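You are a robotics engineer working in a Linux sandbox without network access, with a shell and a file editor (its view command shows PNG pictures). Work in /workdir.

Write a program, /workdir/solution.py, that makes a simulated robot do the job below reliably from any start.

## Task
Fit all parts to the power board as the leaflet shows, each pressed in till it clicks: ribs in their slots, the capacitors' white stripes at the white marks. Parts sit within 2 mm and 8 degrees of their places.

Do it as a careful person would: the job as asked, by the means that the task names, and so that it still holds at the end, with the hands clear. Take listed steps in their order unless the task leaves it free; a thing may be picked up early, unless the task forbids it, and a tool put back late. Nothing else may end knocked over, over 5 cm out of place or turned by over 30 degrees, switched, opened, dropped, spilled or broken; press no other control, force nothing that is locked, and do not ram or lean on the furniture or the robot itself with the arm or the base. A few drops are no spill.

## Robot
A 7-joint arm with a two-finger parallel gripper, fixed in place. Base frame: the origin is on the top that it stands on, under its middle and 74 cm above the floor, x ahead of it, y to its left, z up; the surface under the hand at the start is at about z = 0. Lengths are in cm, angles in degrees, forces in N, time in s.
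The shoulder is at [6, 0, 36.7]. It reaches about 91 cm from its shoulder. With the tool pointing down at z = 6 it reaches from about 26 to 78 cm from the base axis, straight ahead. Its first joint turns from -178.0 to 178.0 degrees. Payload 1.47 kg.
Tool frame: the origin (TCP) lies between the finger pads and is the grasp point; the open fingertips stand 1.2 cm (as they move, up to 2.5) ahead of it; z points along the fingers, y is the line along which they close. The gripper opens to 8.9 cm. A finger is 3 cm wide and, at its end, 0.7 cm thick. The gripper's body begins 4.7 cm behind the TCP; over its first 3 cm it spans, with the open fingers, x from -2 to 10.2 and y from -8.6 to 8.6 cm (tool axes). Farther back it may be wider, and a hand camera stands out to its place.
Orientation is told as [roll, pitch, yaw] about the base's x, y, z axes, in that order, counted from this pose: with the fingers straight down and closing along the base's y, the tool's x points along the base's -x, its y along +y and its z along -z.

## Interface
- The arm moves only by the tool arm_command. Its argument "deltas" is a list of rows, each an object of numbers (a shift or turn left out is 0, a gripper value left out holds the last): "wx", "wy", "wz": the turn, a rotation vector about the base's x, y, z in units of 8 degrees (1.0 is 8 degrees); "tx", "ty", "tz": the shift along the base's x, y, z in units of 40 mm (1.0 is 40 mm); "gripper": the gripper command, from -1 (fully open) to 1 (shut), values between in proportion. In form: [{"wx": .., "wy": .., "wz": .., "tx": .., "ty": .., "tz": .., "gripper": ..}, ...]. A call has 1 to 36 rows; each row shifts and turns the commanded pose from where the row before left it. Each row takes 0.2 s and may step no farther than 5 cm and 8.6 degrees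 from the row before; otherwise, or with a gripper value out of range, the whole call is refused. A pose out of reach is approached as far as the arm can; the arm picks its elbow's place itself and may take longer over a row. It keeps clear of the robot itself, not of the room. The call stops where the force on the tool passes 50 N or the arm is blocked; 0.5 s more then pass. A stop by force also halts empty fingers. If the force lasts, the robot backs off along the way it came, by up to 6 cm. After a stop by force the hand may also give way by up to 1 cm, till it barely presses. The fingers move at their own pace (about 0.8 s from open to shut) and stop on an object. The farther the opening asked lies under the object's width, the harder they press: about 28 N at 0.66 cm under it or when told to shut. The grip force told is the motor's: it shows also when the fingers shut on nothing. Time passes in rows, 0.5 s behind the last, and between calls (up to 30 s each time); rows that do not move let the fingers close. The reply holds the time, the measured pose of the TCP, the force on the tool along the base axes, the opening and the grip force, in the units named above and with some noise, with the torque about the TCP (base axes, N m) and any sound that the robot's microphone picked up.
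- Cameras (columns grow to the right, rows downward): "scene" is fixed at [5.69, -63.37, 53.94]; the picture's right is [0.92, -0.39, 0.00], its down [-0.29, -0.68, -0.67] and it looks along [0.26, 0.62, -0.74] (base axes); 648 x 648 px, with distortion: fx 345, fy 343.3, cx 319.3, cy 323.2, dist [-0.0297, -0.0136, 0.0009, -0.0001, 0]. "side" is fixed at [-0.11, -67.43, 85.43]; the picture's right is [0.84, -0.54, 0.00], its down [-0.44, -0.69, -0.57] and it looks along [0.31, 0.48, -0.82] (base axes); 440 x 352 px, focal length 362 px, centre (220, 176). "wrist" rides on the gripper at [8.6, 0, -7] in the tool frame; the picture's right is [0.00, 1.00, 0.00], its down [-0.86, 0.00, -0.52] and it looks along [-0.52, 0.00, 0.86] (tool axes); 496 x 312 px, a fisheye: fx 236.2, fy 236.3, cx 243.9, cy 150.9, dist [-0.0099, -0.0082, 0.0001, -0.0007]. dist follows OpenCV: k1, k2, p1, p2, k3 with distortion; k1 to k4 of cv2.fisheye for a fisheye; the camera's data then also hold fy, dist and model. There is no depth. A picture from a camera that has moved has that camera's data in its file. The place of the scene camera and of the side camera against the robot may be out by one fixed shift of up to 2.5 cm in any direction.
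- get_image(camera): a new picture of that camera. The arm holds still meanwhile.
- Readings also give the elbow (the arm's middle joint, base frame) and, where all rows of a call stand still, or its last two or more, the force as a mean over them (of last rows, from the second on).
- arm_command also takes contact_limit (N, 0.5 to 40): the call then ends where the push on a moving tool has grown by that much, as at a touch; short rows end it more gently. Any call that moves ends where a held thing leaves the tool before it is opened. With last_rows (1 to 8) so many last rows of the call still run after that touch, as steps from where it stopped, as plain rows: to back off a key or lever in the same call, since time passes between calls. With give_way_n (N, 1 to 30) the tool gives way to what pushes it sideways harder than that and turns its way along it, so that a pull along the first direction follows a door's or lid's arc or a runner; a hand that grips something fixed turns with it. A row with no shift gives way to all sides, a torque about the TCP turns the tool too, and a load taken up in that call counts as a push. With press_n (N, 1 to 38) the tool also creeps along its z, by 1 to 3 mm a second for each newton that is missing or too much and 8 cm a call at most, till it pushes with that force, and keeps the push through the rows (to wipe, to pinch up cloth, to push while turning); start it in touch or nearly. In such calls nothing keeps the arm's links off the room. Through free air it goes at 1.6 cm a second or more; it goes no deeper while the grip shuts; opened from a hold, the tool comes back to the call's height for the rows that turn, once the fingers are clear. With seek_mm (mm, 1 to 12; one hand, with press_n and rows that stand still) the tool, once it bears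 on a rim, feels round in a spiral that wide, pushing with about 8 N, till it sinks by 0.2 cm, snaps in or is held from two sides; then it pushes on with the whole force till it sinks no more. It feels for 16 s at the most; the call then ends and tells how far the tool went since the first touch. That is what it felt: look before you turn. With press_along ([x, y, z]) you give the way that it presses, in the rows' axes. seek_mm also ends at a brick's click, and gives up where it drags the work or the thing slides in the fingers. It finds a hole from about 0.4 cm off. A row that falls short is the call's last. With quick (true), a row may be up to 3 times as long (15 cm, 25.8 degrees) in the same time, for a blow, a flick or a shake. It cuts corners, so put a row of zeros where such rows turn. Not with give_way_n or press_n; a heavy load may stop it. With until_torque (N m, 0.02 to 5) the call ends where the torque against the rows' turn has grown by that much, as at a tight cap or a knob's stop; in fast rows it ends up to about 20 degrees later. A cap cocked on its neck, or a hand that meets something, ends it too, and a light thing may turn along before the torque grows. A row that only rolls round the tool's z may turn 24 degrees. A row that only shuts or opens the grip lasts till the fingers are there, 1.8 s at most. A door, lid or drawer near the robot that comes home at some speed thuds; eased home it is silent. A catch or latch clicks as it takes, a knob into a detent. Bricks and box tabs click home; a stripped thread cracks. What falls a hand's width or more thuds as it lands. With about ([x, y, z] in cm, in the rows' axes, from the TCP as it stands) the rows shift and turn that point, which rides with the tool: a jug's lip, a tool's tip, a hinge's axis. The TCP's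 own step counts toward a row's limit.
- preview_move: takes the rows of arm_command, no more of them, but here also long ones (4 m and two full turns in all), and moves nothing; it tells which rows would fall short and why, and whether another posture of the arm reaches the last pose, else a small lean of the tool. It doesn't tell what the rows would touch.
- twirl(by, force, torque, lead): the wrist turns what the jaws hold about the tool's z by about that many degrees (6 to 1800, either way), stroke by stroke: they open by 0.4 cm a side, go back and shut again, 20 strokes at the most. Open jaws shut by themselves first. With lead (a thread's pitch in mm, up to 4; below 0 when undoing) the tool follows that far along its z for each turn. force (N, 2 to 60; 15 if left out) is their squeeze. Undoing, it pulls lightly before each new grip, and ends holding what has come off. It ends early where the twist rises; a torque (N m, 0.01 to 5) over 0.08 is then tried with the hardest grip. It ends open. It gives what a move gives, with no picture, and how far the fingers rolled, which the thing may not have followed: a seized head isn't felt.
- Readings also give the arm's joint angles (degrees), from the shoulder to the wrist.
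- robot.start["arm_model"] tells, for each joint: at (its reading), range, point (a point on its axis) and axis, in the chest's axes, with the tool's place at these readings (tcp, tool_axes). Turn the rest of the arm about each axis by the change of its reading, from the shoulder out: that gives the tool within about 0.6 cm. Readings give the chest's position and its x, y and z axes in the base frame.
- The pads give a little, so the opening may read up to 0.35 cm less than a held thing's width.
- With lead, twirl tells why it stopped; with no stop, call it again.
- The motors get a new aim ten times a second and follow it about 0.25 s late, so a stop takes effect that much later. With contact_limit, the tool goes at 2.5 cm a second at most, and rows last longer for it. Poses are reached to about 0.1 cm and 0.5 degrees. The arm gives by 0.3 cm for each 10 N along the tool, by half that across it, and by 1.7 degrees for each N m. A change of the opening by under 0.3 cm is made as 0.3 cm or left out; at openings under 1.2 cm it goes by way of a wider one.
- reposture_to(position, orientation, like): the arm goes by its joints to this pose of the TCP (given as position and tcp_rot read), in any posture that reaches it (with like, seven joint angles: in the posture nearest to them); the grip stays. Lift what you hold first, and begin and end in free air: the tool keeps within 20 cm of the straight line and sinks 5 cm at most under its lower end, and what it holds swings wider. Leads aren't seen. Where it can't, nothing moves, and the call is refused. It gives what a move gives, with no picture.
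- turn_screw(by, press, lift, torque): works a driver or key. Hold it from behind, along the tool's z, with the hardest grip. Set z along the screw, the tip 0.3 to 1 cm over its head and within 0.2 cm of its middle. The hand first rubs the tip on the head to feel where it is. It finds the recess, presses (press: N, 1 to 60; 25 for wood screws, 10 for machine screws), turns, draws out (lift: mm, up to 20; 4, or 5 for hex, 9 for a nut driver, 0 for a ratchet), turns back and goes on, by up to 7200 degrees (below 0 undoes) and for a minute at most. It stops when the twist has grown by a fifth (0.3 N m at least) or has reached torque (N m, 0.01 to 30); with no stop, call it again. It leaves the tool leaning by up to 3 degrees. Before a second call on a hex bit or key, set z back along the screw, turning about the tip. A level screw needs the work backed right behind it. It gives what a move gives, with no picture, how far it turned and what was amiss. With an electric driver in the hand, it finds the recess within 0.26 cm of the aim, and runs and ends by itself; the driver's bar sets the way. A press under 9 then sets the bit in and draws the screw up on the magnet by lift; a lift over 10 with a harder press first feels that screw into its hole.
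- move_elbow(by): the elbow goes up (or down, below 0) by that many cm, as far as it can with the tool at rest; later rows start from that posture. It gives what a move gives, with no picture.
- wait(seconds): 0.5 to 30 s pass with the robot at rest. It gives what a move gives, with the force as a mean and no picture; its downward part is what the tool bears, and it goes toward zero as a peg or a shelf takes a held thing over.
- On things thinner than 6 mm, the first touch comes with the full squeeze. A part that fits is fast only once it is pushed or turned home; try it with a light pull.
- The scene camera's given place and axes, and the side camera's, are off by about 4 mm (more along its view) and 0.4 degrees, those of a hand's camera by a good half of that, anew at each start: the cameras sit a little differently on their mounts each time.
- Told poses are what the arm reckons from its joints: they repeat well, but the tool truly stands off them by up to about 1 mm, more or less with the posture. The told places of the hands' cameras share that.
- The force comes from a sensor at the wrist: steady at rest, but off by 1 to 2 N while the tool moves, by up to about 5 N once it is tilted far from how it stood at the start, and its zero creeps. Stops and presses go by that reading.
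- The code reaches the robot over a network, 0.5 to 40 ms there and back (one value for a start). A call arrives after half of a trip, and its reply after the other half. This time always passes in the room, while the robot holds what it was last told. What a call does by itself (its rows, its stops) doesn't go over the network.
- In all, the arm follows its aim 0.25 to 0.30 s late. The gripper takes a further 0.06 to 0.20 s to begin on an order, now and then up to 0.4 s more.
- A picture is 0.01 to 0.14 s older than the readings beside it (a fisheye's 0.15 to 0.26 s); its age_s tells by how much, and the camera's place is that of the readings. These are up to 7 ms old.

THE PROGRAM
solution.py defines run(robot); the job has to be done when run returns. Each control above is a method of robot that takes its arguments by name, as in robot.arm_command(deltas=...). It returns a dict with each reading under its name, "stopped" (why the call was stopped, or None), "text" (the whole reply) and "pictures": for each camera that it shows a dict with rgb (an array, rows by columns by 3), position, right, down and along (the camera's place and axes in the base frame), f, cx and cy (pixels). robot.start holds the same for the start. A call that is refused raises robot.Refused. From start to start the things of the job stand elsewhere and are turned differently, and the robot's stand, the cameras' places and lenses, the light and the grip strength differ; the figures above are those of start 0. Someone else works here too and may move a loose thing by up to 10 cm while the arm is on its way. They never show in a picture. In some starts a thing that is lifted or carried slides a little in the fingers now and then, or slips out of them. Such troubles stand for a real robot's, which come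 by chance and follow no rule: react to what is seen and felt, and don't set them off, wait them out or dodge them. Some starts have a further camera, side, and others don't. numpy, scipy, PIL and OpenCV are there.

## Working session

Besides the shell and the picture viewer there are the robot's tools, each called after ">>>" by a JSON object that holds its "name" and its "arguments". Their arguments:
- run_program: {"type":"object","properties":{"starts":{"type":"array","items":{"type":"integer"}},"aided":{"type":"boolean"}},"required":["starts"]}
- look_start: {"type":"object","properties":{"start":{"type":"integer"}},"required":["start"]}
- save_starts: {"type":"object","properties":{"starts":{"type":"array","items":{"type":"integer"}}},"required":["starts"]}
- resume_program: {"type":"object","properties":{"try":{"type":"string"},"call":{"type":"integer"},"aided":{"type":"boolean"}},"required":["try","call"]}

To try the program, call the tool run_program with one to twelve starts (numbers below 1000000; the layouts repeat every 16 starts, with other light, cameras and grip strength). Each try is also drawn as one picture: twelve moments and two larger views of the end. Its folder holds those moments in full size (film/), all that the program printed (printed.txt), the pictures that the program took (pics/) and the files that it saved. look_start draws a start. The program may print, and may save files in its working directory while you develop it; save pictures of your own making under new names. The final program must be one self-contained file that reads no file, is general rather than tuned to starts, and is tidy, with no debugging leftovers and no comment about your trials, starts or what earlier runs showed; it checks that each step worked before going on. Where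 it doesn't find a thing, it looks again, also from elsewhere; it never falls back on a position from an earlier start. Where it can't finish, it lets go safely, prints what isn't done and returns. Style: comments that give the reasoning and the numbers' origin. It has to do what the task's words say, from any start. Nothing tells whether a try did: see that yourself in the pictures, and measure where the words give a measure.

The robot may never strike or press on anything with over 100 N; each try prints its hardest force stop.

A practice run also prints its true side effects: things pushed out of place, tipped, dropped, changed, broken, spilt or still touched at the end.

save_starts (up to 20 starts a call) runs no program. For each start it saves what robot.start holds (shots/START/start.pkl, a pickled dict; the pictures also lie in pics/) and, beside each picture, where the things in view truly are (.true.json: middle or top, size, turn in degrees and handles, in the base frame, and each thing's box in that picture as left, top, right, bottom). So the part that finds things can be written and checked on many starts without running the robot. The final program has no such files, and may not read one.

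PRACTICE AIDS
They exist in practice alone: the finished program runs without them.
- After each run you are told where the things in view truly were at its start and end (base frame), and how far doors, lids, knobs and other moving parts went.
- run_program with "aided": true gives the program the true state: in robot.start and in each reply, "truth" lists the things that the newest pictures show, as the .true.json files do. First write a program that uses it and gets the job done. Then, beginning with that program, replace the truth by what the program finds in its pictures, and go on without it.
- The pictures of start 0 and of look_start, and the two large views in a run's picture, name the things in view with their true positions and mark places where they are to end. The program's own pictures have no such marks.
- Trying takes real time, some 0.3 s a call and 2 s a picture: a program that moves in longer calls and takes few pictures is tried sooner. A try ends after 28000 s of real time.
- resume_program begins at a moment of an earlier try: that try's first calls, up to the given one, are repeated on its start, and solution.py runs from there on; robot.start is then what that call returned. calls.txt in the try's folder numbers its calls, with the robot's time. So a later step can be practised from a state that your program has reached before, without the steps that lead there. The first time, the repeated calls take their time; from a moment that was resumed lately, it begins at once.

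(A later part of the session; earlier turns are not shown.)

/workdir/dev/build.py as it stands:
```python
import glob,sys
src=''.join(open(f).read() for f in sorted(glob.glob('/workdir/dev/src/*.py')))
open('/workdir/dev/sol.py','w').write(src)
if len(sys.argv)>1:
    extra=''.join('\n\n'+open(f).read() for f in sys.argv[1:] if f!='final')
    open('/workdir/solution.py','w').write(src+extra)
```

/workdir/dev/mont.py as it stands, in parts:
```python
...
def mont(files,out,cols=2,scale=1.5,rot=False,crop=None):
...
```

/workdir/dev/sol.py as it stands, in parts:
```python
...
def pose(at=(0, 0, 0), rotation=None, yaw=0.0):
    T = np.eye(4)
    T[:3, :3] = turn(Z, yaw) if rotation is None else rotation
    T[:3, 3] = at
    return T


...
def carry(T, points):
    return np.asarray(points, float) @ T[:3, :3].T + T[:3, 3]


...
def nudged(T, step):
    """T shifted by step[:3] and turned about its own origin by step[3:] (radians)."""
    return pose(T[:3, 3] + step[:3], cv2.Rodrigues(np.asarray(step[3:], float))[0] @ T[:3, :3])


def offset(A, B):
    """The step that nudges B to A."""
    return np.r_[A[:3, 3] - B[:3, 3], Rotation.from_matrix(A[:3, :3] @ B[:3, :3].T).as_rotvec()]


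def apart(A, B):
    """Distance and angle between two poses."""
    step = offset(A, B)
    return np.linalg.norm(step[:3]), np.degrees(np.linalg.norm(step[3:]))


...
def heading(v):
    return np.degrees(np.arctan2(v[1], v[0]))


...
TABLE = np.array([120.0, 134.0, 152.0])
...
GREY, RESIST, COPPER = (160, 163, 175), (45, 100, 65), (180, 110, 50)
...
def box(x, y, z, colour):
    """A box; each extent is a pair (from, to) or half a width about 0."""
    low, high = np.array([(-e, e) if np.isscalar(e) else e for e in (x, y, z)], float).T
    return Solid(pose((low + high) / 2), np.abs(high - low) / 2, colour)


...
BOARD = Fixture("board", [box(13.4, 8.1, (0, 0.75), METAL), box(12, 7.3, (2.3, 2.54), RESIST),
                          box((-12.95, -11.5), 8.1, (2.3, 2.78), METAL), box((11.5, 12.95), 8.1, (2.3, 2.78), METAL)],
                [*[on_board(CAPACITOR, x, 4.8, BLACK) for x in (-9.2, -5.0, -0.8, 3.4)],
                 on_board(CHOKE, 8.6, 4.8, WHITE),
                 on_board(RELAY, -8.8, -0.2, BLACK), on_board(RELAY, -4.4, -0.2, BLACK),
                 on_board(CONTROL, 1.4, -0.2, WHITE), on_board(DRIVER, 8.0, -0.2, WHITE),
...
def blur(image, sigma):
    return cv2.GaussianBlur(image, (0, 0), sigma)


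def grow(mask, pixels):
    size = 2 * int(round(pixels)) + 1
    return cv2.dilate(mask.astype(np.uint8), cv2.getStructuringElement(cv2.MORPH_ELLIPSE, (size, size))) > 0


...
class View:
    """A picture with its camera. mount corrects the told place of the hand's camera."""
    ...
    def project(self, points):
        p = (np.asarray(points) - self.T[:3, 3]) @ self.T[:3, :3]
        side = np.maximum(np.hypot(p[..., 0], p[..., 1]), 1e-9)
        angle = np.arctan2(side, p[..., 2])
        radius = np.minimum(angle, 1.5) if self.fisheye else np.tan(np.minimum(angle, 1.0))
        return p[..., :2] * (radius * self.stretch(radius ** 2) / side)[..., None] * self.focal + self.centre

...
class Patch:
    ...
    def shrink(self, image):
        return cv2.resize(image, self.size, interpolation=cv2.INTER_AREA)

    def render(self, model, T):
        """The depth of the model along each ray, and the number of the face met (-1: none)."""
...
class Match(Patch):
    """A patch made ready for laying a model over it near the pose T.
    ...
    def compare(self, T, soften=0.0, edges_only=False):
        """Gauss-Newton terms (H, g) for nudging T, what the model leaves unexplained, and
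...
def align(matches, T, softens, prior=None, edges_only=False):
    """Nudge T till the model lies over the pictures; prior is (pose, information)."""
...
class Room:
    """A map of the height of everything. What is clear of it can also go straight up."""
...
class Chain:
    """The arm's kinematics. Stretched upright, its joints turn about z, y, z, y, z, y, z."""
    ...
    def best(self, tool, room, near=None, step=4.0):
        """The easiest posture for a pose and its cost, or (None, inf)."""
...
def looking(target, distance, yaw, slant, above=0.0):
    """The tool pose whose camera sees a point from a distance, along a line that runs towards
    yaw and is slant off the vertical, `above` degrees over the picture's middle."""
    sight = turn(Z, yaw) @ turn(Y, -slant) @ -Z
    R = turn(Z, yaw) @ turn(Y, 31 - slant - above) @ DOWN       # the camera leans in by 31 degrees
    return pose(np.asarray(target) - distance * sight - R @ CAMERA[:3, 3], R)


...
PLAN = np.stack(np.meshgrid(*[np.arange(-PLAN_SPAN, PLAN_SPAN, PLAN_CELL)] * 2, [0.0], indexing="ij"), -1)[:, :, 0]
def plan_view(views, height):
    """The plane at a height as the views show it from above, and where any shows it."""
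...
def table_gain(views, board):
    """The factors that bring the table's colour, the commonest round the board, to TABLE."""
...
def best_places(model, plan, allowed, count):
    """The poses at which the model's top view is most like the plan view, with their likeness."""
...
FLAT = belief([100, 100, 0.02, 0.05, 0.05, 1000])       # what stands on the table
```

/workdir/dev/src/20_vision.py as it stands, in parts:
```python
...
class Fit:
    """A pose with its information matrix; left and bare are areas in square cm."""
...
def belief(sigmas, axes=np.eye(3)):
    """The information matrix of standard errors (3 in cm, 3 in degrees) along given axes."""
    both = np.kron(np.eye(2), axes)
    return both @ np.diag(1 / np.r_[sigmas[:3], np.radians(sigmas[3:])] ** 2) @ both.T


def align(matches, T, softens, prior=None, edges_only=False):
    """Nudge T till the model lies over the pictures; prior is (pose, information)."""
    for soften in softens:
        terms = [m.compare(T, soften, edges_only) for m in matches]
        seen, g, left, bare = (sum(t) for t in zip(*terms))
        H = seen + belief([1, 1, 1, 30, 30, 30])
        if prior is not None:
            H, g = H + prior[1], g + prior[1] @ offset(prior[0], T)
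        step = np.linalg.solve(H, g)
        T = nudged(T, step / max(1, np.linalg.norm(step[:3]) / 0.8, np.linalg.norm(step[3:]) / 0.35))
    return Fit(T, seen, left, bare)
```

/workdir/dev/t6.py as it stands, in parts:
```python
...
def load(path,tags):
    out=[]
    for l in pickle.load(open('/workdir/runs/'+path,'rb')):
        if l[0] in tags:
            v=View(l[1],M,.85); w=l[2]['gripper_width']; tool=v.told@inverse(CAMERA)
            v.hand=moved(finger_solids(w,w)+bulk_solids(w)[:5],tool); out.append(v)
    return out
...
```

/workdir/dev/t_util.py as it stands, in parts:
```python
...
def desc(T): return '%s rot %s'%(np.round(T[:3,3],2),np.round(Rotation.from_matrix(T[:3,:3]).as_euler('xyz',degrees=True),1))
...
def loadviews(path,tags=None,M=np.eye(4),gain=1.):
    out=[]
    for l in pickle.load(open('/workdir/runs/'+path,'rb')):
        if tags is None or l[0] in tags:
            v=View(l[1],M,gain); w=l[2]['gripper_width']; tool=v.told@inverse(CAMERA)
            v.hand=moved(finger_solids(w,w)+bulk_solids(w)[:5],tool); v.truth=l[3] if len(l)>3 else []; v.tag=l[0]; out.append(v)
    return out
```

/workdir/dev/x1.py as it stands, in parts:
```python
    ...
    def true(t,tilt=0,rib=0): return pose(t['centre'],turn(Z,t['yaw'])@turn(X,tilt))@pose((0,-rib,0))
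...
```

```bash
cd /workdir/dev; cat mont.py; cat > t9.py <<'E'
from t_util import *
for s in range(16):
    st=pickle.load(open('../shots/%d/start.pkl'%s,'rb')); print(s,st['position'],st['tcp_rot'],list(st['pictures']))
V=loadviews('009_start6/log.pkl')
ims=[v.rgb[...,::-1] for v in V]
cv2.imwrite('../v/m.png',np.vstack([np.hstack([ims[i] for i in r]) for r in((0,1),(5,6))]))
for v in V: print(np.round(v.T[:3,3]),[(t['name'],t['centre'],t['yaw']) for t in v.truth if 'leaf' in t['name']])
E
python3 t9.py
```

```text
import cv2,sys,numpy as np
def mont(files,out,cols=2,scale=1.5,rot=False,crop=None):
    ims=[]
    for f in files:
        i=cv2.imread(f) if isinstance(f,str) else f
        if crop: i=i[crop[1]:crop[3],crop[0]:crop[2]]
        if rot: i=i[::-1,::-1]
        i=cv2.resize(i,None,fx=scale,fy=scale,interpolation=cv2.INTER_CUBIC)
        if isinstance(f,str): cv2.putText(i,f.split('/')[-1][:-4],(3,14),0,0.5,(0,255,255),1)
        ims.append(i)
    h=max(i.shape[0] for i in ims); w=max(i.shape[1] for i in ims)
    ims=[cv2.copyMakeBorder(i,0,h-i.shape[0],0,w-i.shape[1],0) for i in ims]
    while len(ims)%cols: ims.append(np.zeros_like(ims[0]))
    cv2.imwrite(out,np.vstack([np.hstack(ims[i:i+cols]) for i in range(0,len(ims),cols)]))
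if __name__=='__main__':
    run=sys.argv[1]; cols=int(sys.argv[2]); sc=float(sys.argv[3])
    import glob
    d=glob.glob(f'/workdir/runs/{run}*')[0]
    mont([f'{d}/pics/{int(n):03d}_wrist.png' for n in sys.argv[4:]],'/workdir/v/m.png',cols,sc)
0 [33.5, -24.5, 31.72] [0.0, 0.0, 0.0] ['scene', 'wrist', 'side']
1 [49.0, 3.25, 29.24] [0.0, 0.0, -0.1] ['scene', 'wrist', 'side']
2 [47.44, 3.18, 31.26] [0.0, 0.0, -0.1] ['scene', 'wrist', 'side']
3 [24.33, 29.08, 25.46] [0.0, -0.1, 0.1] ['scene', 'wrist', 'side']
4 [34.07, -32.06, 35.64] [0.0, 0.0, 0.1] ['scene', 'wrist', 'side']
5 [44.13, 30.04, 34.89] [-0.1, 0.1, -0.1] ['scene', 'wrist', 'side']
6 [7.13, -38.16, 27.25] [0.1, 0.0, 0.2] ['scene', 'wrist', 'side']
7 [35.68, -32.56, 29.66] [0.0, 0.0, 0.0] ['scene', 'wrist', 'side']
8 [43.7, -15.29, 30.02] [-0.1, -0.1, 0.0] ['scene', 'wrist', 'side']
9 [11.79, 40.25, 25.82] [0.0, 0.0, 0.1] ['scene', 'wrist', 'side']
10 [30.57, 24.37, 27.58] [0.0, 0.0, 0.0] ['scene', 'wrist', 'side']
11 [41.86, 4.67, 31.89] [0.0, 0.0, 0.1] ['scene', 'wrist', 'side']
12 [41.49, 33.69, 36.03] [0.0, 0.0, 0.0] ['scene', 'wrist', 'side']
13 [45.91, 5.76, 33.8] [0.0, 0.0, 0.0] ['scene', 'wrist', 'side']
14 [46.26, 1.89, 28.02] [0.0, -0.1, 0.0] ['scene', 'wrist', 'side']
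15 [33.58, -38.28, 31.72] [0.0, 0.0, 0.0] ['scene', 'wrist', 'side']
[ 15. -45.  43.] [('power board leaflet', [37.2, -57.1, 13.3], -180.0)]
[ 42. -29.  43.] [('power board leaflet', [37.2, -57.1, 13.3], -180.0)]
[52.  0. 43.] []
[42. 29. 43.] []
[15. 45. 43.] []
[26. 35. 43.] []
[46. -0. 43.] []
[ 26. -35.  43.] []
```

View /workdir/v/m.png

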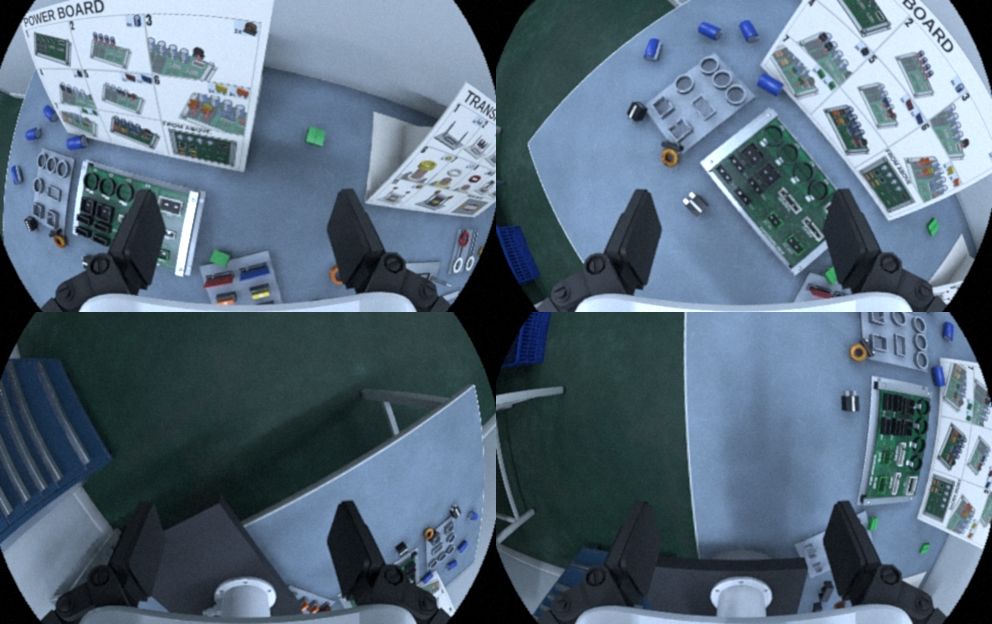

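```bash
cd /workdir/dev; cat > t9.py <<'E'
from t_util import *
import json,glob
out=[]
for s in range(16):
    st=pickle.load(open('../shots/%d/start.pkl'%s,'rb')); L=None
    for f in glob.glob('../shots/%d/pics/*.true.json'%s):
        for t in json.load(open(f))['things']:
            if t['name']=='power board leaflet': L=t
    if L is None: print(s,'none'); continue
    T=pose((*L['centre'][:2],0),yaw=L['yaw'])
    v=View(st['pictures']['scene'])
    a,b=np.meshgrid(np.arange(-23,23,.1),np.arange(31,-2,-.1))
    P=carry(T,np.stack([a,-9.65+b*.452,b*.892],-1))
    im=cv2.remap(v.rgb,v.project(P).astype(np.float32),None,cv2.INTER_CUBIC)
    im=im[100:,230:][...,::-1].copy(); cv2.putText(im,str(s),(3,14),0,.5,(0,0,255),2); out.append(im)
    print(s,L['centre'],L['yaw'])
mont(out,'../v/m.png',4,1)
E
python3 t9.py
```

```text
0 [58.2, -29.0, 13.3] -90.0
1 none
2 none
3 none
4 [31.0, -58.2, 13.3] 180.0
5 none
6 none
7 [31.0, -58.2, 13.3] 180.0
8 [62.0, -20.5, 13.3] -135.0
9 none
10 none
11 none
12 [46.4, 55.0, 13.3] 2.0
13 none
14 none
15 [37.0, -56.8, 13.3] -180.0
```

View /workdir/v/m.png

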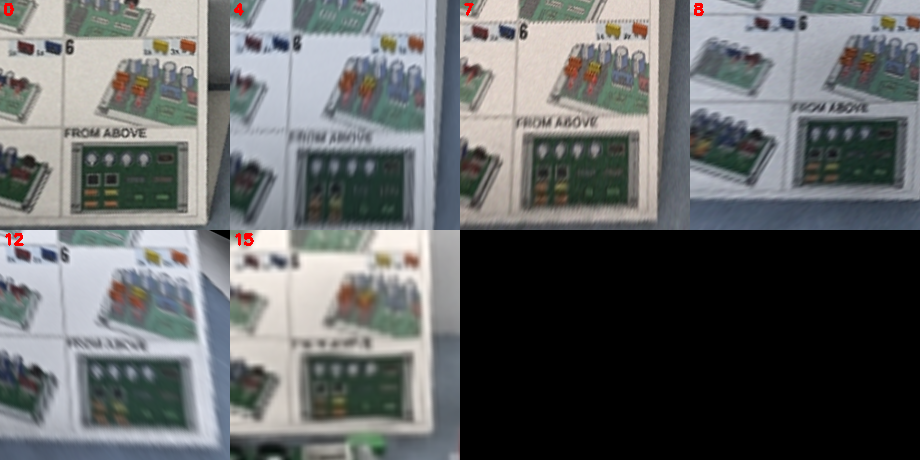

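```bash
cd /workdir/dev; cat t8.py | head -40; cat > t9.py <<'E'
from t_util import *
B={0:(32,-29,-90),1:(24,-24,-136),2:(31,-34,178),3:(34,40,-90),4:(32,-33,180),7:(32,-33,180),5:(45,5,-135),6:(36,-34,178),8:(45,-4,-135),9:(34,31,-90),10:(50,7,-135),11:(42,-33,180),12:(39,34,-2),13:(34,-29,180),14:(36,-34,178),15:(36,-34,180)}
for s in (1,2,6,9,12,14):
    V=loadviews('009_start%d/log.pkl'%s); b=pose((*B[s][:2],0),yaw=B[s][2])
    print('start',s,'gains',[np.round(table_gain([v],b),2) for v in V if np.linalg.norm(v.T[:2,3]-b[:2,3])<35])
    for v in V[:5]:
        t0=time.time()
        v.gain=135/np.percentile(v.rgb[::4,::4,1],70)
        plan,seen=plan_view([v],2.8)
        r=np.linalg.norm(PLAN[...,:2]-[6,0],axis=-1)
        allowed=seen&(r>22)&(r<70)&(np.linalg.norm(PLAN[...,:2]-v.T[:2,3],axis=-1)<32)
        g0=v.gain; o=[]
        for like,T in best_places(BOARD,plan,allowed,2):
            v.gain=g0
            try: v.gain=table_gain([v],T)
            except Exception as e: print(e)
            f=align([Match(v,BOARD,T,step=2,slack=1)],T,(1.5,1,.7,.5,0,0),(T,FLAT))
            f=align([Match(v,BOARD,f.T,step=1)],f.T,(0,0),(T,FLAT))
            o.append('%s like %.2f share %.2f area %3.0f off %.1f %3.0f'%('TRUE' if apart(f.T,b)[0]<2 and apart(f.T,b)[1]<5 else '    ',like,f.share,f.bare,*apart(f.T,b)))
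        print('  g%.2f'%g0,' | '.join(o),'%.1fs'%(time.time()-t0))
E
python3 t9.py 2>&1 | grep -v Warn
```

```text
from t_util import *
for s in (1,2,6,9,12,14):
    V=loadviews(f'009_start{s}/log.pkl'); o=[]; t=time.time()
    for v in V:
        plan,seen=plan_view([v],2.8); plan[~seen]=plan[seen].mean(0)
        near=np.linalg.norm(PLAN-v.T[:3,3]*[1,1,0],axis=-1)<35
        P=best_places(BOARD,plan,seen&near,2)
        o.append('%.2f(%d,%d,%d)/%.2f'%(P[0][0],*P[0][1][:2,3],heading(P[0][1][:3,0]),P[1][0]))
    print(s,' '.join(o),'%.1f'%(time.time()-t))
start 1 gains [array([1.39, 1.37, 1.35]), array([1.48, 1.45, 1.43]), array([1.43, 1.42, 1.41]), array([1.5 , 1.47, 1.45])]
  g0.99 TRUE like 0.18 share 0.61 area 158 off 0.4   1 |      like 0.16 share 0.66 area  99 off 3.4  95 2.4s
  g0.89      like 0.22 share 0.53 area 245 off 2.8   6 |      like 0.20 share 1.05 area 214 off 33.3 164 2.2s
  g1.14      like 0.30 share 0.69 area 212 off 61.0   1 |      like 0.30 share 0.15 area 161 off 56.6  91 2.1s
  g1.25      like 0.34 share 0.18 area 186 off 59.7  91 |      like 0.33 share 0.46 area 225 off 62.9   1 2.3s
  g2.29      like 0.29 share 0.52 area 246 off 61.8   1 |      like 0.29 share 0.73 area 136 off 69.7  77 5.1s
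start 2 gains [array([1.05, 1.1 , 1.17]), array([0.97, 1.01, 1.07]), array([0.94, 0.97, 1.03])]
  g0.79      like 0.15 share 1.03 area 163 off 27.8 165 |      like 0.14 share 0.97 area 195 off 13.2  73 2.7s
  g0.96 TRUE like 0.46 share 0.31 area 226 off 0.2   0 |      like 0.41 share 0.42 area 232 off 0.4 179 2.5s
  g1.17      like 0.17 share 1.97 area  98 off 67.9  89 |      like 0.17 share 0.16 area 133 off 58.3 178 2.1s
  g2.41      like 0.25 share 0.46 area 214 off 54.2   1 |      like 0.25 share 0.44 area 183 off 55.5 172 2.7s
  g1.93      like 0.26 share 0.68 area 152 off 96.5  89 |      like 0.24 share 0.35 area 224 off 65.5 169 2.1s
start 6 gains [array([1.24, 1.12, 1.02]), array([1.03, 0.93, 0.85]), array([1.02, 0.92, 0.84])]
  g0.81      like 0.16 share 0.95 area 180 off 1.7 171 |      like 0.16 share 0.70 area 136 off 7.0  89 2.0s
  g0.87 TRUE like 0.47 share 0.28 area 273 off 0.2   2 |      like 0.37 share 0.40 area 285 off 0.5 176 2.2s
  g0.91      like 0.18 share 0.16 area 132 off 56.0 178 |      like 0.18 share 1.57 area  93 off 65.9  86 2.2s
  g1.99      like 0.22 share 0.62 area 176 off 55.9  17 |      like 0.21 share 0.56 area 171 off 55.6 172 2.6s
  g1.88      like 0.23 share 0.86 area 147 off 97.9  90 |      like 0.21 share 1.19 area 151 off 102.0  94 2.4s
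start 9 gains [array([1.22, 1.22, 1.2 ]), array([1.01, 1.01, 1.01]), array([1.06, 1.06, 1.05]), array([1.01, 1.  , 0.99])]
  g1.08      like 0.19 share 0.92 area 171 off 5.9  93 |      like 0.18 share 0.96 area 179 off 6.1  87 2.4s
  g0.84 TRUE like 0.33 share 0.81 area 218 off 0.5   1 |      like 0.27 share 0.91 area 213 off 0.8 179 2.6s
  g0.83      like 0.11 share 1.68 area 100 off 43.6 158 |      like 0.10 share 1.35 area  59 off 33.9  58 2.3s
  g0.96      like 0.09 share 0.40 area 187 off 55.9 147 |      like 0.09 share 1.04 area 180 off 57.4 179 2.4s
  g1.17      like 0.13 share 0.38 area 110 off 94.1 179 |      like 0.12 share 0.77 area 144 off 92.2   2 2.1s
start 12 gains [array([1.18, 1.15, 1.09]), array([1.19, 1.15, 1.08]), array([1.14, 1.1 , 1.04]), array([1.27, 1.23, 1.16])]
  g0.84 TRUE like 0.32 share 0.52 area 177 off 0.4   0 |      like 0.24 share 0.80 area 154 off 6.0 178 2.0s
  g1.05 TRUE like 0.51 share 0.42 area 265 off 0.3   2 |      like 0.35 share 0.53 area 282 off 0.7 175 2.3s
  g1.04      like 0.27 share 1.04 area 201 off 65.3  86 |      like 0.27 share 1.15 area 174 off 65.1  90 2.2s
  g2.29      like 0.33 share 0.55 area 255 off 63.1   1 |      like 0.32 share 0.26 area 185 off 63.8 178 2.3s
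  g2.33      like 0.24 share 0.62 area 222 off 66.3 166 |      like 0.23 share 0.63 area 224 off 66.2  14 3.5s
start 14 gains [array([1.04, 1.04, 1.  ]), array([1.13, 1.17, 1.14]), array([1.1 , 1.11, 1.06])]
  g2.55      like 0.24 share 0.86 area 148 off 98.2  89 |      like 0.23 share 0.60 area 227 off 67.7 169 2.5s
  g2.41      like 0.21 share 1.07 area 196 off 53.7  39 |      like 0.21 share 1.48 area  24 off 87.5 154 2.2s
  g1.30      like 0.20 share 1.59 area 100 off 65.8  86 |      like 0.20 share 0.26 area 134 off 60.2 177 2.7s
  g0.99 TRUE like 0.47 share 0.34 area 266 off 0.3   0 |      like 0.37 share 0.44 area 269 off 0.5 176 4.2s
  g0.93      like 0.19 share 0.95 area 174 off 1.8 171 |      like 0.18 share 0.67 area 161 off 3.3   6 3.1s
```

```bash
cd /workdir/dev; cat > t10.py <<'E'
from t_util import *
a=loadviews('009_start1/log.pkl'); b=loadviews('009_start9/log.pkl')
mont([v.rgb[...,::-1] for v in (a[0],a[1],b[0],b[1])],'../v/m.png',2,1)
E
python3 t10.py
```

```text
(no output)
```

View /workdir/v/m.png

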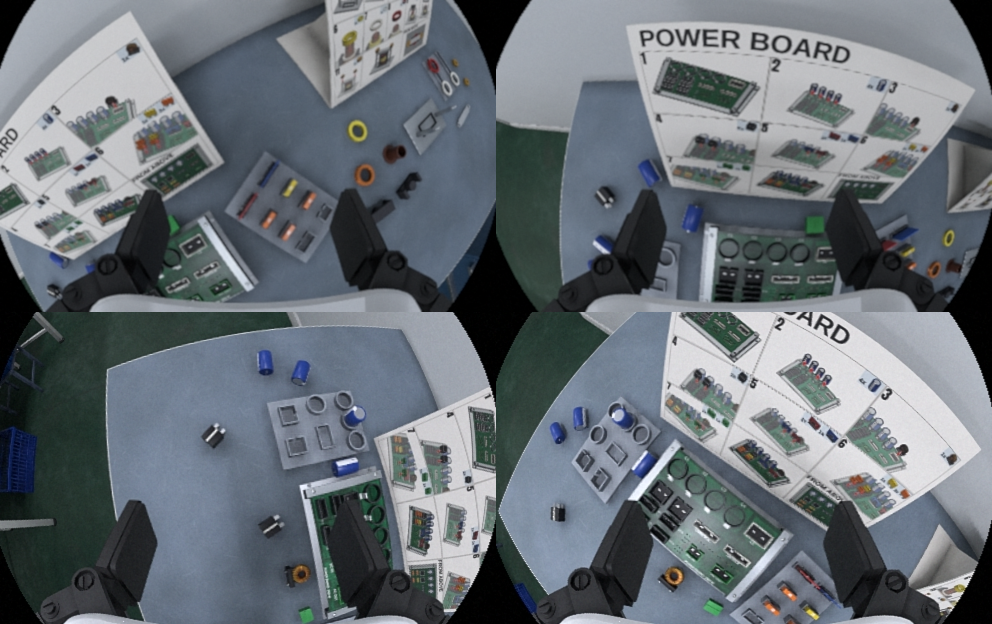

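```bash
cd /workdir/dev; cat > t9.py <<'E'
from t_util import *
B={0:(32,-29,-90),1:(24,-24,-136),2:(31,-34,178),3:(34,40,-90),4:(32,-33,180),7:(32,-33,180),5:(45,5,-135),6:(36,-34,178),8:(45,-4,-135),9:(34,31,-90),10:(50,7,-135),11:(42,-33,180),12:(39,34,-2),13:(34,-29,180),14:(36,-34,178),15:(36,-34,180)}
def ncc(m,T):
    m.compare(T); d,f=m.render(m.model,T); on=(m.shrink(np.float32(f>=0))>.5)&m.visible
    p=blur(m.shrink(np.vstack([.75*m.model.colours,[TABLE]]).astype(np.float32)[f]),.8)
    a,b=[np.log(i+20) for i in (p,m.image)]
    a,b=[(i-blur(i,1/m.cell))[on] for i in (a,b)]
    return np.sum(a*b)/np.sqrt(np.sum(a*a)*np.sum(b*b)+1e-9)
for s in (1,2,6,9,12,14):
    V=loadviews('009_start%d/log.pkl'%s); b=pose((*B[s][:2],0),yaw=B[s][2])
    print('start',s)
    for v in V[:5]:
        t0=time.time()
        v.gain=135/np.percentile(v.rgb[::4,::4,1],70)
        plan,seen=plan_view([v],2.8); plan[~seen]=plan[seen].mean(0)
        r=np.linalg.norm(PLAN[...,:2]-[6,0],axis=-1)
        allowed=seen&(r>22)&(r<70)&(np.linalg.norm(PLAN[...,:2]-v.T[:2,3],axis=-1)<32)
        g0=v.gain; o=[]
        for like,T in best_places(BOARD,plan,allowed,2):
            v.gain=g0
            try: v.gain=table_gain([v],T)
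            except Exception as e: print(e)
            f=align([Match(v,BOARD,T,step=2,slack=1)],T,(1.5,1,.7,.5,0,0),(T,FLAT),True)
            m=Match(v,BOARD,f.T,step=1); f=align([m],f.T,(0,0),(T,FLAT),True)
            o.append('%s like %.2f ncc %.2f area %3.0f off %.1f %3.0f'%('TRUE' if apart(f.T,b)[0]<2 and apart(f.T,b)[1]<5 else '    ',like,ncc(m,f.T),f.bare,*apart(f.T,b)))
        print('  g%.2f'%g0,' | '.join(o),'%.1fs'%(time.time()-t0))
st=pickle.load(open('../shots/0/start.pkl','rb')); c=Chain(st); room=Room([box((-15,13),(-14,20),(0,10),GREY)])
for z in (43,48):
  for r in (30,33,36):
    print(z,r,c.best(looking([6+r,0,z],0,180,-7),room))
E
python3 t9.py 2>&1 | grep -v Warn
```

```text
start 1
  g0.99 TRUE like 0.23 ncc 0.52 area 157 off 0.4   1 |      like 0.21 ncc 0.15 area  92 off 3.6  85 2.4s
  g0.89 TRUE like 0.30 ncc 0.39 area 202 off 0.8   1 |      like 0.22 ncc 0.06 area 243 off 2.8 173 2.7s
  g1.14      like 0.30 ncc 0.38 area 161 off 56.6  91 |      like 0.30 ncc 0.37 area 212 off 61.0   1 2.5s
  g1.25      like 0.34 ncc 0.37 area 186 off 59.7  91 |      like 0.34 ncc 0.32 area 225 off 62.9   1 2.4s
  g2.29      like 0.31 ncc 0.17 area 204 off 70.5   1 |      like 0.31 ncc 0.23 area 247 off 61.8 179 2.3s
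start 2
  g0.79      like 0.16 ncc 0.01 area 190 off 13.0  74 |      like 0.15 ncc 0.11 area 161 off 27.9 166 2.3s
  g0.96 TRUE like 0.53 ncc 0.59 area 226 off 0.2   0 |      like 0.44 ncc 0.18 area 232 off 0.5 179 2.7s
  g1.17      like 0.18 ncc 0.32 area 130 off 58.3 177 |      like 0.17 ncc 0.26 area  91 off 67.4  89 2.4s
  g2.41      like 0.24 ncc 0.14 area 205 off 54.0   5 |      like 0.24 ncc 0.17 area 156 off 54.0 179 2.5s
  g1.93      like 0.26 ncc 0.19 area 159 off 97.5  86 |      like 0.24 ncc 0.19 area 160 off 97.4  93 2.2s
start 6
  g0.81      like 0.21 ncc 0.16 area 175 off 2.9 178 |      like 0.19 ncc 0.06 area 172 off 1.8  13 2.1s
  g0.87 TRUE like 0.55 ncc 0.60 area 275 off 0.2   0 |      like 0.43 ncc 0.24 area 282 off 0.3 180 2.8s
  g0.91      like 0.19 ncc 0.30 area 132 off 56.3 177 |      like 0.19 ncc 0.17 area 174 off 57.7   5 2.2s
  g1.99      like 0.21 ncc 0.09 area 177 off 56.2 167 |      like 0.21 ncc 0.13 area 138 off 57.5  90 2.5s
  g1.88      like 0.25 ncc 0.14 area 151 off 98.6  87 |      like 0.22 ncc 0.14 area 157 off 98.6  93 2.1s
start 9
  g1.08      like 0.23 ncc 0.24 area 172 off 6.0  93 |      like 0.21 ncc 0.13 area 183 off 9.5  10 2.2s
  g0.84 TRUE like 0.36 ncc 0.31 area 215 off 0.6   1 |      like 0.28 ncc 0.16 area 213 off 0.9 179 2.3s
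  g0.83      like 0.11 ncc 0.02 area  85 off 35.8   2 |      like 0.11 ncc 0.05 area  94 off 35.6 174 2.0s
  g0.96      like 0.09 ncc 0.17 area 192 off 56.3 178 |      like 0.09 ncc 0.08 area 251 off 57.8   2 2.3s
  g1.17      like 0.14 ncc 0.33 area 126 off 96.6 179 |      like 0.14 ncc -0.04 area  77 off 94.6  82 2.1s
start 12
  g0.84 TRUE like 0.38 ncc 0.56 area 177 off 0.5   0 |      like 0.29 ncc 0.06 area 154 off 6.4 178 2.3s
  g1.05 TRUE like 0.56 ncc 0.74 area 264 off 0.3   2 |      like 0.40 ncc 0.19 area 281 off 0.6 175 2.6s
  g1.04      like 0.27 ncc 0.27 area 191 off 64.4  86 |      like 0.27 ncc 0.23 area 168 off 64.4  90 2.2s
  g2.29      like 0.33 ncc 0.09 area 255 off 63.0   2 |      like 0.32 ncc 0.20 area 176 off 64.0 178 2.3s
  g2.33      like 0.23 ncc 0.27 area 219 off 66.5  14 |      like 0.23 ncc 0.28 area 220 off 66.5 167 2.1s
start 14
  g2.55      like 0.26 ncc 0.23 area 226 off 68.0 170 |      like 0.26 ncc 0.21 area 151 off 98.0  90 2.2s
  g2.41      like 0.24 ncc 0.18 area 194 off 57.9 132 |      like 0.23 ncc 0.14 area 265 off 58.2  46 2.5s
  g1.30      like 0.21 ncc 0.25 area 131 off 57.7 176 |      like 0.20 ncc 0.25 area  95 off 65.5  87 2.1s
  g0.99 TRUE like 0.54 ncc 0.58 area 266 off 0.2   0 |      like 0.43 ncc 0.23 area 270 off 0.3 180 2.4s
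  g0.93      like 0.22 ncc 0.07 area 187 off 3.7 178 |      like 0.21 ncc 0.01 area 171 off 2.3  14 2.9s
43 30 (None, inf)
43 33 (None, inf)
43 36 (array([  49.536,  -36.739,  -24.665,  152.717,  125.407,  -36.847, -117.   ]), np.float64(3.5745423746625073))
48 30 (array([ -51.051,  -51.266,   16.881,  152.368, -134.75 ,  -52.883,  123.   ]), np.float64(4.339351529033978))
48 33 (array([  55.429,  -46.614,  -22.918,  149.202,  130.018,  -51.16 , -121.   ]), np.float64(3.96200623504771))
48 36 (array([ -61.557,  -42.882,   30.052,  145.617, -125.237,  -50.415,  119.   ]), np.float64(3.6537152878578523))
```

```bash
cd /workdir/dev; sed -i 's/on=(m.shrink(np.float32(f>=0))>.5)&m.visible/on=~grow(m.shrink(np.float32(f>=0))<.5,2.3\/m.cell)\&m.visible/; s/a,b=\[(i-blur(i,1\/m.cell))\[on\] for i in (a,b)\]/a,b=[(i-blur(i,.7\/m.cell))[on] for i in (a,b)]/' t9.py; sed -i '/^st=/,$d' t9.py; sed -i "s/            o.append('%s like/            if s==9 and v is V[1] and not o: cv2.imwrite('..\/v\/m.png',show(m,f.T,2))\n            o.append('%s like/" t9.py; python3 t9.py 2>&1 | grep -v Warn | cut -c1-120
```

```text
start 1
  g0.99 TRUE like 0.23 ncc 0.63 area 157 off 0.4   1 |      like 0.21 ncc 0.04 area  92 off 3.6  85 2.2s
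  g0.89 TRUE like 0.30 ncc 0.50 area 202 off 0.8   1 |      like 0.22 ncc -0.05 area 243 off 2.8 173 2.4s
  g1.14      like 0.30 ncc 0.06 area 161 off 56.6  91 |      like 0.30 ncc 0.28 area 212 off 61.0   1 2.3s
  g1.25      like 0.34 ncc -0.00 area 186 off 59.7  91 |      like 0.34 ncc 0.18 area 225 off 62.9   1 2.5s
  g2.29      like 0.31 ncc 0.01 area 204 off 70.5   1 |      like 0.31 ncc 0.03 area 247 off 61.8 179 3.7s
start 2
  g0.79      like 0.16 ncc 0.01 area 190 off 13.0  74 |      like 0.15 ncc -0.01 area 161 off 27.9 166 2.4s
  g0.96 TRUE like 0.53 ncc 0.53 area 226 off 0.2   0 |      like 0.44 ncc 0.02 area 232 off 0.5 179 2.9s
  g1.17      like 0.18 ncc 0.01 area 130 off 58.3 177 |      like 0.17 ncc 0.23 area  91 off 67.4  89 2.4s
  g2.41      like 0.24 ncc -0.00 area 205 off 54.0   5 |      like 0.24 ncc 0.04 area 156 off 54.0 179 3.3s
  g1.93      like 0.26 ncc 0.01 area 159 off 97.5  86 |      like 0.24 ncc -0.03 area 160 off 97.4  93 3.4s
start 6
  g0.81      like 0.21 ncc 0.06 area 175 off 2.9 178 |      like 0.19 ncc 0.01 area 172 off 1.8  13 2.5s
  g0.87 TRUE like 0.55 ncc 0.54 area 275 off 0.2   0 |      like 0.43 ncc -0.05 area 282 off 0.3 180 2.8s
  g0.91      like 0.19 ncc 0.06 area 132 off 56.3 177 |      like 0.19 ncc 0.08 area 174 off 57.7   5 3.3s
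  g1.99      like 0.21 ncc 0.03 area 177 off 56.2 167 |      like 0.21 ncc 0.01 area 138 off 57.5  90 2.4s
  g1.88      like 0.25 ncc -0.02 area 151 off 98.6  87 |      like 0.22 ncc -0.05 area 157 off 98.6  93 2.3s
start 9
  g1.08      like 0.23 ncc 0.12 area 172 off 6.0  93 |      like 0.21 ncc 0.07 area 183 off 9.5  10 2.3s
  g0.84 TRUE like 0.36 ncc 0.19 area 215 off 0.6   1 |      like 0.28 ncc -0.02 area 213 off 0.9 179 2.8s
  g0.83      like 0.11 ncc -0.02 area  85 off 35.8   2 |      like 0.11 ncc 0.09 area  94 off 35.6 174 2.2s
  g0.96      like 0.09 ncc 0.08 area 192 off 56.3 178 |      like 0.09 ncc 0.03 area 251 off 57.8   2 2.4s
  g1.17      like 0.14 ncc 0.27 area 126 off 96.6 179 |      like 0.14 ncc -0.04 area  77 off 94.6  82 2.3s
start 12
  g0.84 TRUE like 0.38 ncc 0.56 area 177 off 0.5   0 |      like 0.29 ncc -0.01 area 154 off 6.4 178 2.3s
  g1.05 TRUE like 0.56 ncc 0.76 area 264 off 0.3   2 |      like 0.40 ncc -0.03 area 281 off 0.6 175 2.3s
  g1.04      like 0.27 ncc 0.22 area 191 off 64.4  86 |      like 0.27 ncc 0.14 area 168 off 64.4  90 2.1s
  g2.29      like 0.33 ncc -0.00 area 255 off 63.0   2 |      like 0.32 ncc 0.08 area 176 off 64.0 178 2.2s
  g2.33      like 0.23 ncc 0.02 area 219 off 66.5  14 |      like 0.23 ncc 0.02 area 220 off 66.5 167 2.3s
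start 14
  g2.55      like 0.26 ncc -0.01 area 226 off 68.0 170 |      like 0.26 ncc -0.02 area 151 off 98.0  90 2.2s
  g2.41      like 0.24 ncc -0.01 area 194 off 57.9 132 |      like 0.23 ncc 0.01 area 265 off 58.2  46 2.4s
  g1.30      like 0.21 ncc 0.07 area 131 off 57.7 176 |      like 0.20 ncc 0.22 area  95 off 65.5  87 2.5s
  g0.99 TRUE like 0.54 ncc 0.54 area 266 off 0.2   0 |      like 0.43 ncc -0.03 area 270 off 0.3 180 2.6s
  g0.93      like 0.22 ncc 0.01 area 187 off 3.7 178 |      like 0.21 ncc -0.03 area 171 off 2.3  14 2.9s
```

View /workdir/v/m.png

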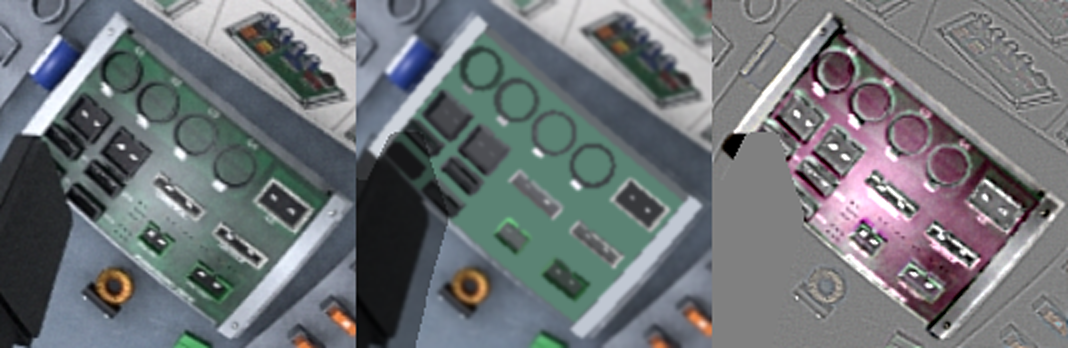

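```bash
cd /workdir/dev; cat > t10.py <<'E'
from t_util import *
def ncc(m,T):
    m.compare(T); d,f=m.render(m.model,T); on=~grow(m.shrink(np.float32(f>=0))<.5,2.3/m.cell)&m.visible
    p=blur(m.shrink(np.vstack([.75*m.model.colours,[TABLE]]).astype(np.float32)[f]),.8)
    a,b=[np.log(i+20) for i in (p,m.image)]
    a,b=[(i-blur(i,.7/m.cell))[on] for i in (a,b)]
    return np.sum(a*b)/np.sqrt(np.sum(a*a)*np.sum(b*b)+1e-9)
v=loadviews('009_start9/log.pkl',gain=1.01)[1]
plan,seen=plan_view([v],2.8); plan[~seen]=plan[seen].mean(0)
T0=best_places(BOARD,plan,seen&(np.linalg.norm(PLAN[...,:2]-v.T[:2,3],axis=-1)<32),1)[0][1]; print(desc(T0))
for eo in (True,False):
  for step,soft in ((2,.5),(1,1),(1,2),(1,0)):
    T=T0; m=Match(v,BOARD,T,step=step,slack=1); o=[]; t=time.time()
    for i in range(10):
        T=align([m],T,(soft,),(T0,FLAT),eo).T; o.append('%.2f,%.2f,%.1f'%(*T[:2,3],heading(T[:3,0])))
    print(eo,step,soft,' '.join(o[::2]),o[-1],'%.2f'%ncc(Match(v,BOARD,T),T),'%.1fs'%(time.time()-t))
E
python3 t10.py
```

```text
[34.5 31.5  0. ] rot [  0.   0. -92.]
True 2 0.5 34.48,31.50,-91.9 34.44,31.49,-91.7 34.38,31.48,-91.5 34.33,31.47,-91.3 34.28,31.47,-91.1 34.27,31.46,-91.0 0.26 0.1s
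True 1 1 34.46,31.50,-91.9 34.36,31.51,-91.6 34.26,31.51,-91.2 34.18,31.51,-90.9 34.13,31.50,-90.7 34.11,31.50,-90.6 0.50 0.3s
True 1 2 34.49,31.50,-91.8 34.45,31.49,-91.4 34.42,31.49,-91.1 34.40,31.48,-90.8 34.38,31.48,-90.6 34.38,31.47,-90.5 0.04 0.3s
True 1 0 34.47,31.50,-92.0 34.37,31.51,-91.8 34.28,31.51,-91.5 34.19,31.50,-91.1 34.13,31.49,-90.7 34.11,31.49,-90.6 0.50 0.2s
False 2 0.5 34.47,31.48,-91.9 34.42,31.46,-91.7 34.36,31.45,-91.6 34.31,31.44,-91.4 34.27,31.44,-91.2 34.25,31.44,-91.1 0.30 0.1s
False 1 1 34.46,31.48,-91.9 34.37,31.46,-91.6 34.28,31.45,-91.3 34.21,31.44,-90.9 34.15,31.44,-90.7 34.13,31.44,-90.6 0.47 0.2s
False 1 2 34.48,31.47,-91.8 34.42,31.44,-91.5 34.37,31.42,-91.2 34.33,31.42,-90.9 34.30,31.41,-90.7 34.28,31.41,-90.6 0.22 0.3s
False 1 0 34.47,31.49,-91.9 34.38,31.48,-91.7 34.29,31.47,-91.4 34.21,31.46,-91.0 34.15,31.45,-90.7 34.12,31.45,-90.6 0.48 0.2s
```

```bash
cd /workdir/dev; python3 - <<'E'
s=open('src/20_vision.py').read()
i=s.index('def align(')
s=s[:i]+'''def align(matches, T, softens, prior=None, edges_only=False):
    """Nudge T till the model lies over the pictures; prior is (pose, information).

    Edges that don't match yet make the steps fall short, so steps that keep going the
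    same way are lengthened.
    """
    boost, last = 1, None
    for soften in softens:
        terms = [m.compare(T, soften, edges_only) for m in matches]
        seen, g, left, bare = (sum(t) for t in zip(*terms))
        H = belief([1, 1, 1, 30, 30, 30])
        if prior is not None:
            H, g = H + prior[1], g + prior[1] @ offset(prior[0], T)
        step = np.linalg.solve(H + seen, g)
        if last is not None:
            onward = (step @ seen @ last) / (last @ seen @ last + 1e-9)
            boost = min(2 * boost, 8) if onward > 0.6 else max(boost / 2, 1) if onward > 0 else 1
        last, step = step, np.linalg.solve(H + seen / boost, g)
        T = nudged(T, step / max(1, np.linalg.norm(step[:3]) / 0.8, np.linalg.norm(step[3:]) / 0.35))
    return Fit(T, seen, left, bare)
'''
open('src/20_vision.py','w').write(s)
s=open('t10.py').read()
s=s.replace('''    for i in range(10):
        T=align([m],T,(soft,),(T0,FLAT),eo).T;''','''    for i in (2,4,6,8,12):
        T=align([m],T0,(soft,)*i,(T0,FLAT),eo).T;''').replace("o[::2]","o")
open('t10.py','w').write(s)
E
python3 build.py; python3 t10.py
```

```text
[34.5 31.5  0. ] rot [  0.   0. -92.]
True 2 0.5 34.44,31.49,-91.7 34.15,31.44,-90.5 34.10,31.47,-90.2 34.10,31.47,-90.2 34.10,31.47,-90.1 34.10,31.47,-90.1 0.45 0.3s
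True 1 1 34.36,31.51,-91.6 34.11,31.50,-90.6 34.08,31.50,-90.4 34.07,31.49,-90.3 34.07,31.48,-90.1 34.07,31.48,-90.1 0.52 0.8s
True 1 2 34.44,31.49,-91.4 34.37,31.48,-90.5 34.37,31.47,-90.1 34.36,31.47,-89.9 34.35,31.46,-89.8 34.35,31.46,-89.8 0.05 0.7s
True 1 0 34.37,31.51,-91.8 33.93,31.45,-89.4 34.04,31.46,-90.0 34.05,31.46,-90.1 34.05,31.47,-90.1 34.05,31.47,-90.1 0.52 0.6s
False 2 0.5 34.42,31.46,-91.7 34.14,31.45,-90.7 34.11,31.46,-90.5 34.07,31.45,-90.3 34.08,31.46,-90.3 34.08,31.46,-90.3 0.49 0.3s
False 1 1 34.36,31.46,-91.6 33.99,31.45,-89.7 34.04,31.45,-89.9 34.07,31.45,-90.0 34.07,31.45,-90.1 34.07,31.45,-90.1 0.51 0.7s
False 1 2 34.41,31.43,-91.5 34.19,31.40,-90.1 34.19,31.41,-90.1 34.19,31.41,-90.1 34.19,31.41,-90.1 34.19,31.41,-90.1 0.35 1.1s
False 1 0 34.38,31.48,-91.7 33.97,31.44,-89.4 34.05,31.44,-90.1 34.05,31.44,-90.1 34.05,31.45,-90.1 34.05,31.45,-90.1 0.53 0.7s
```

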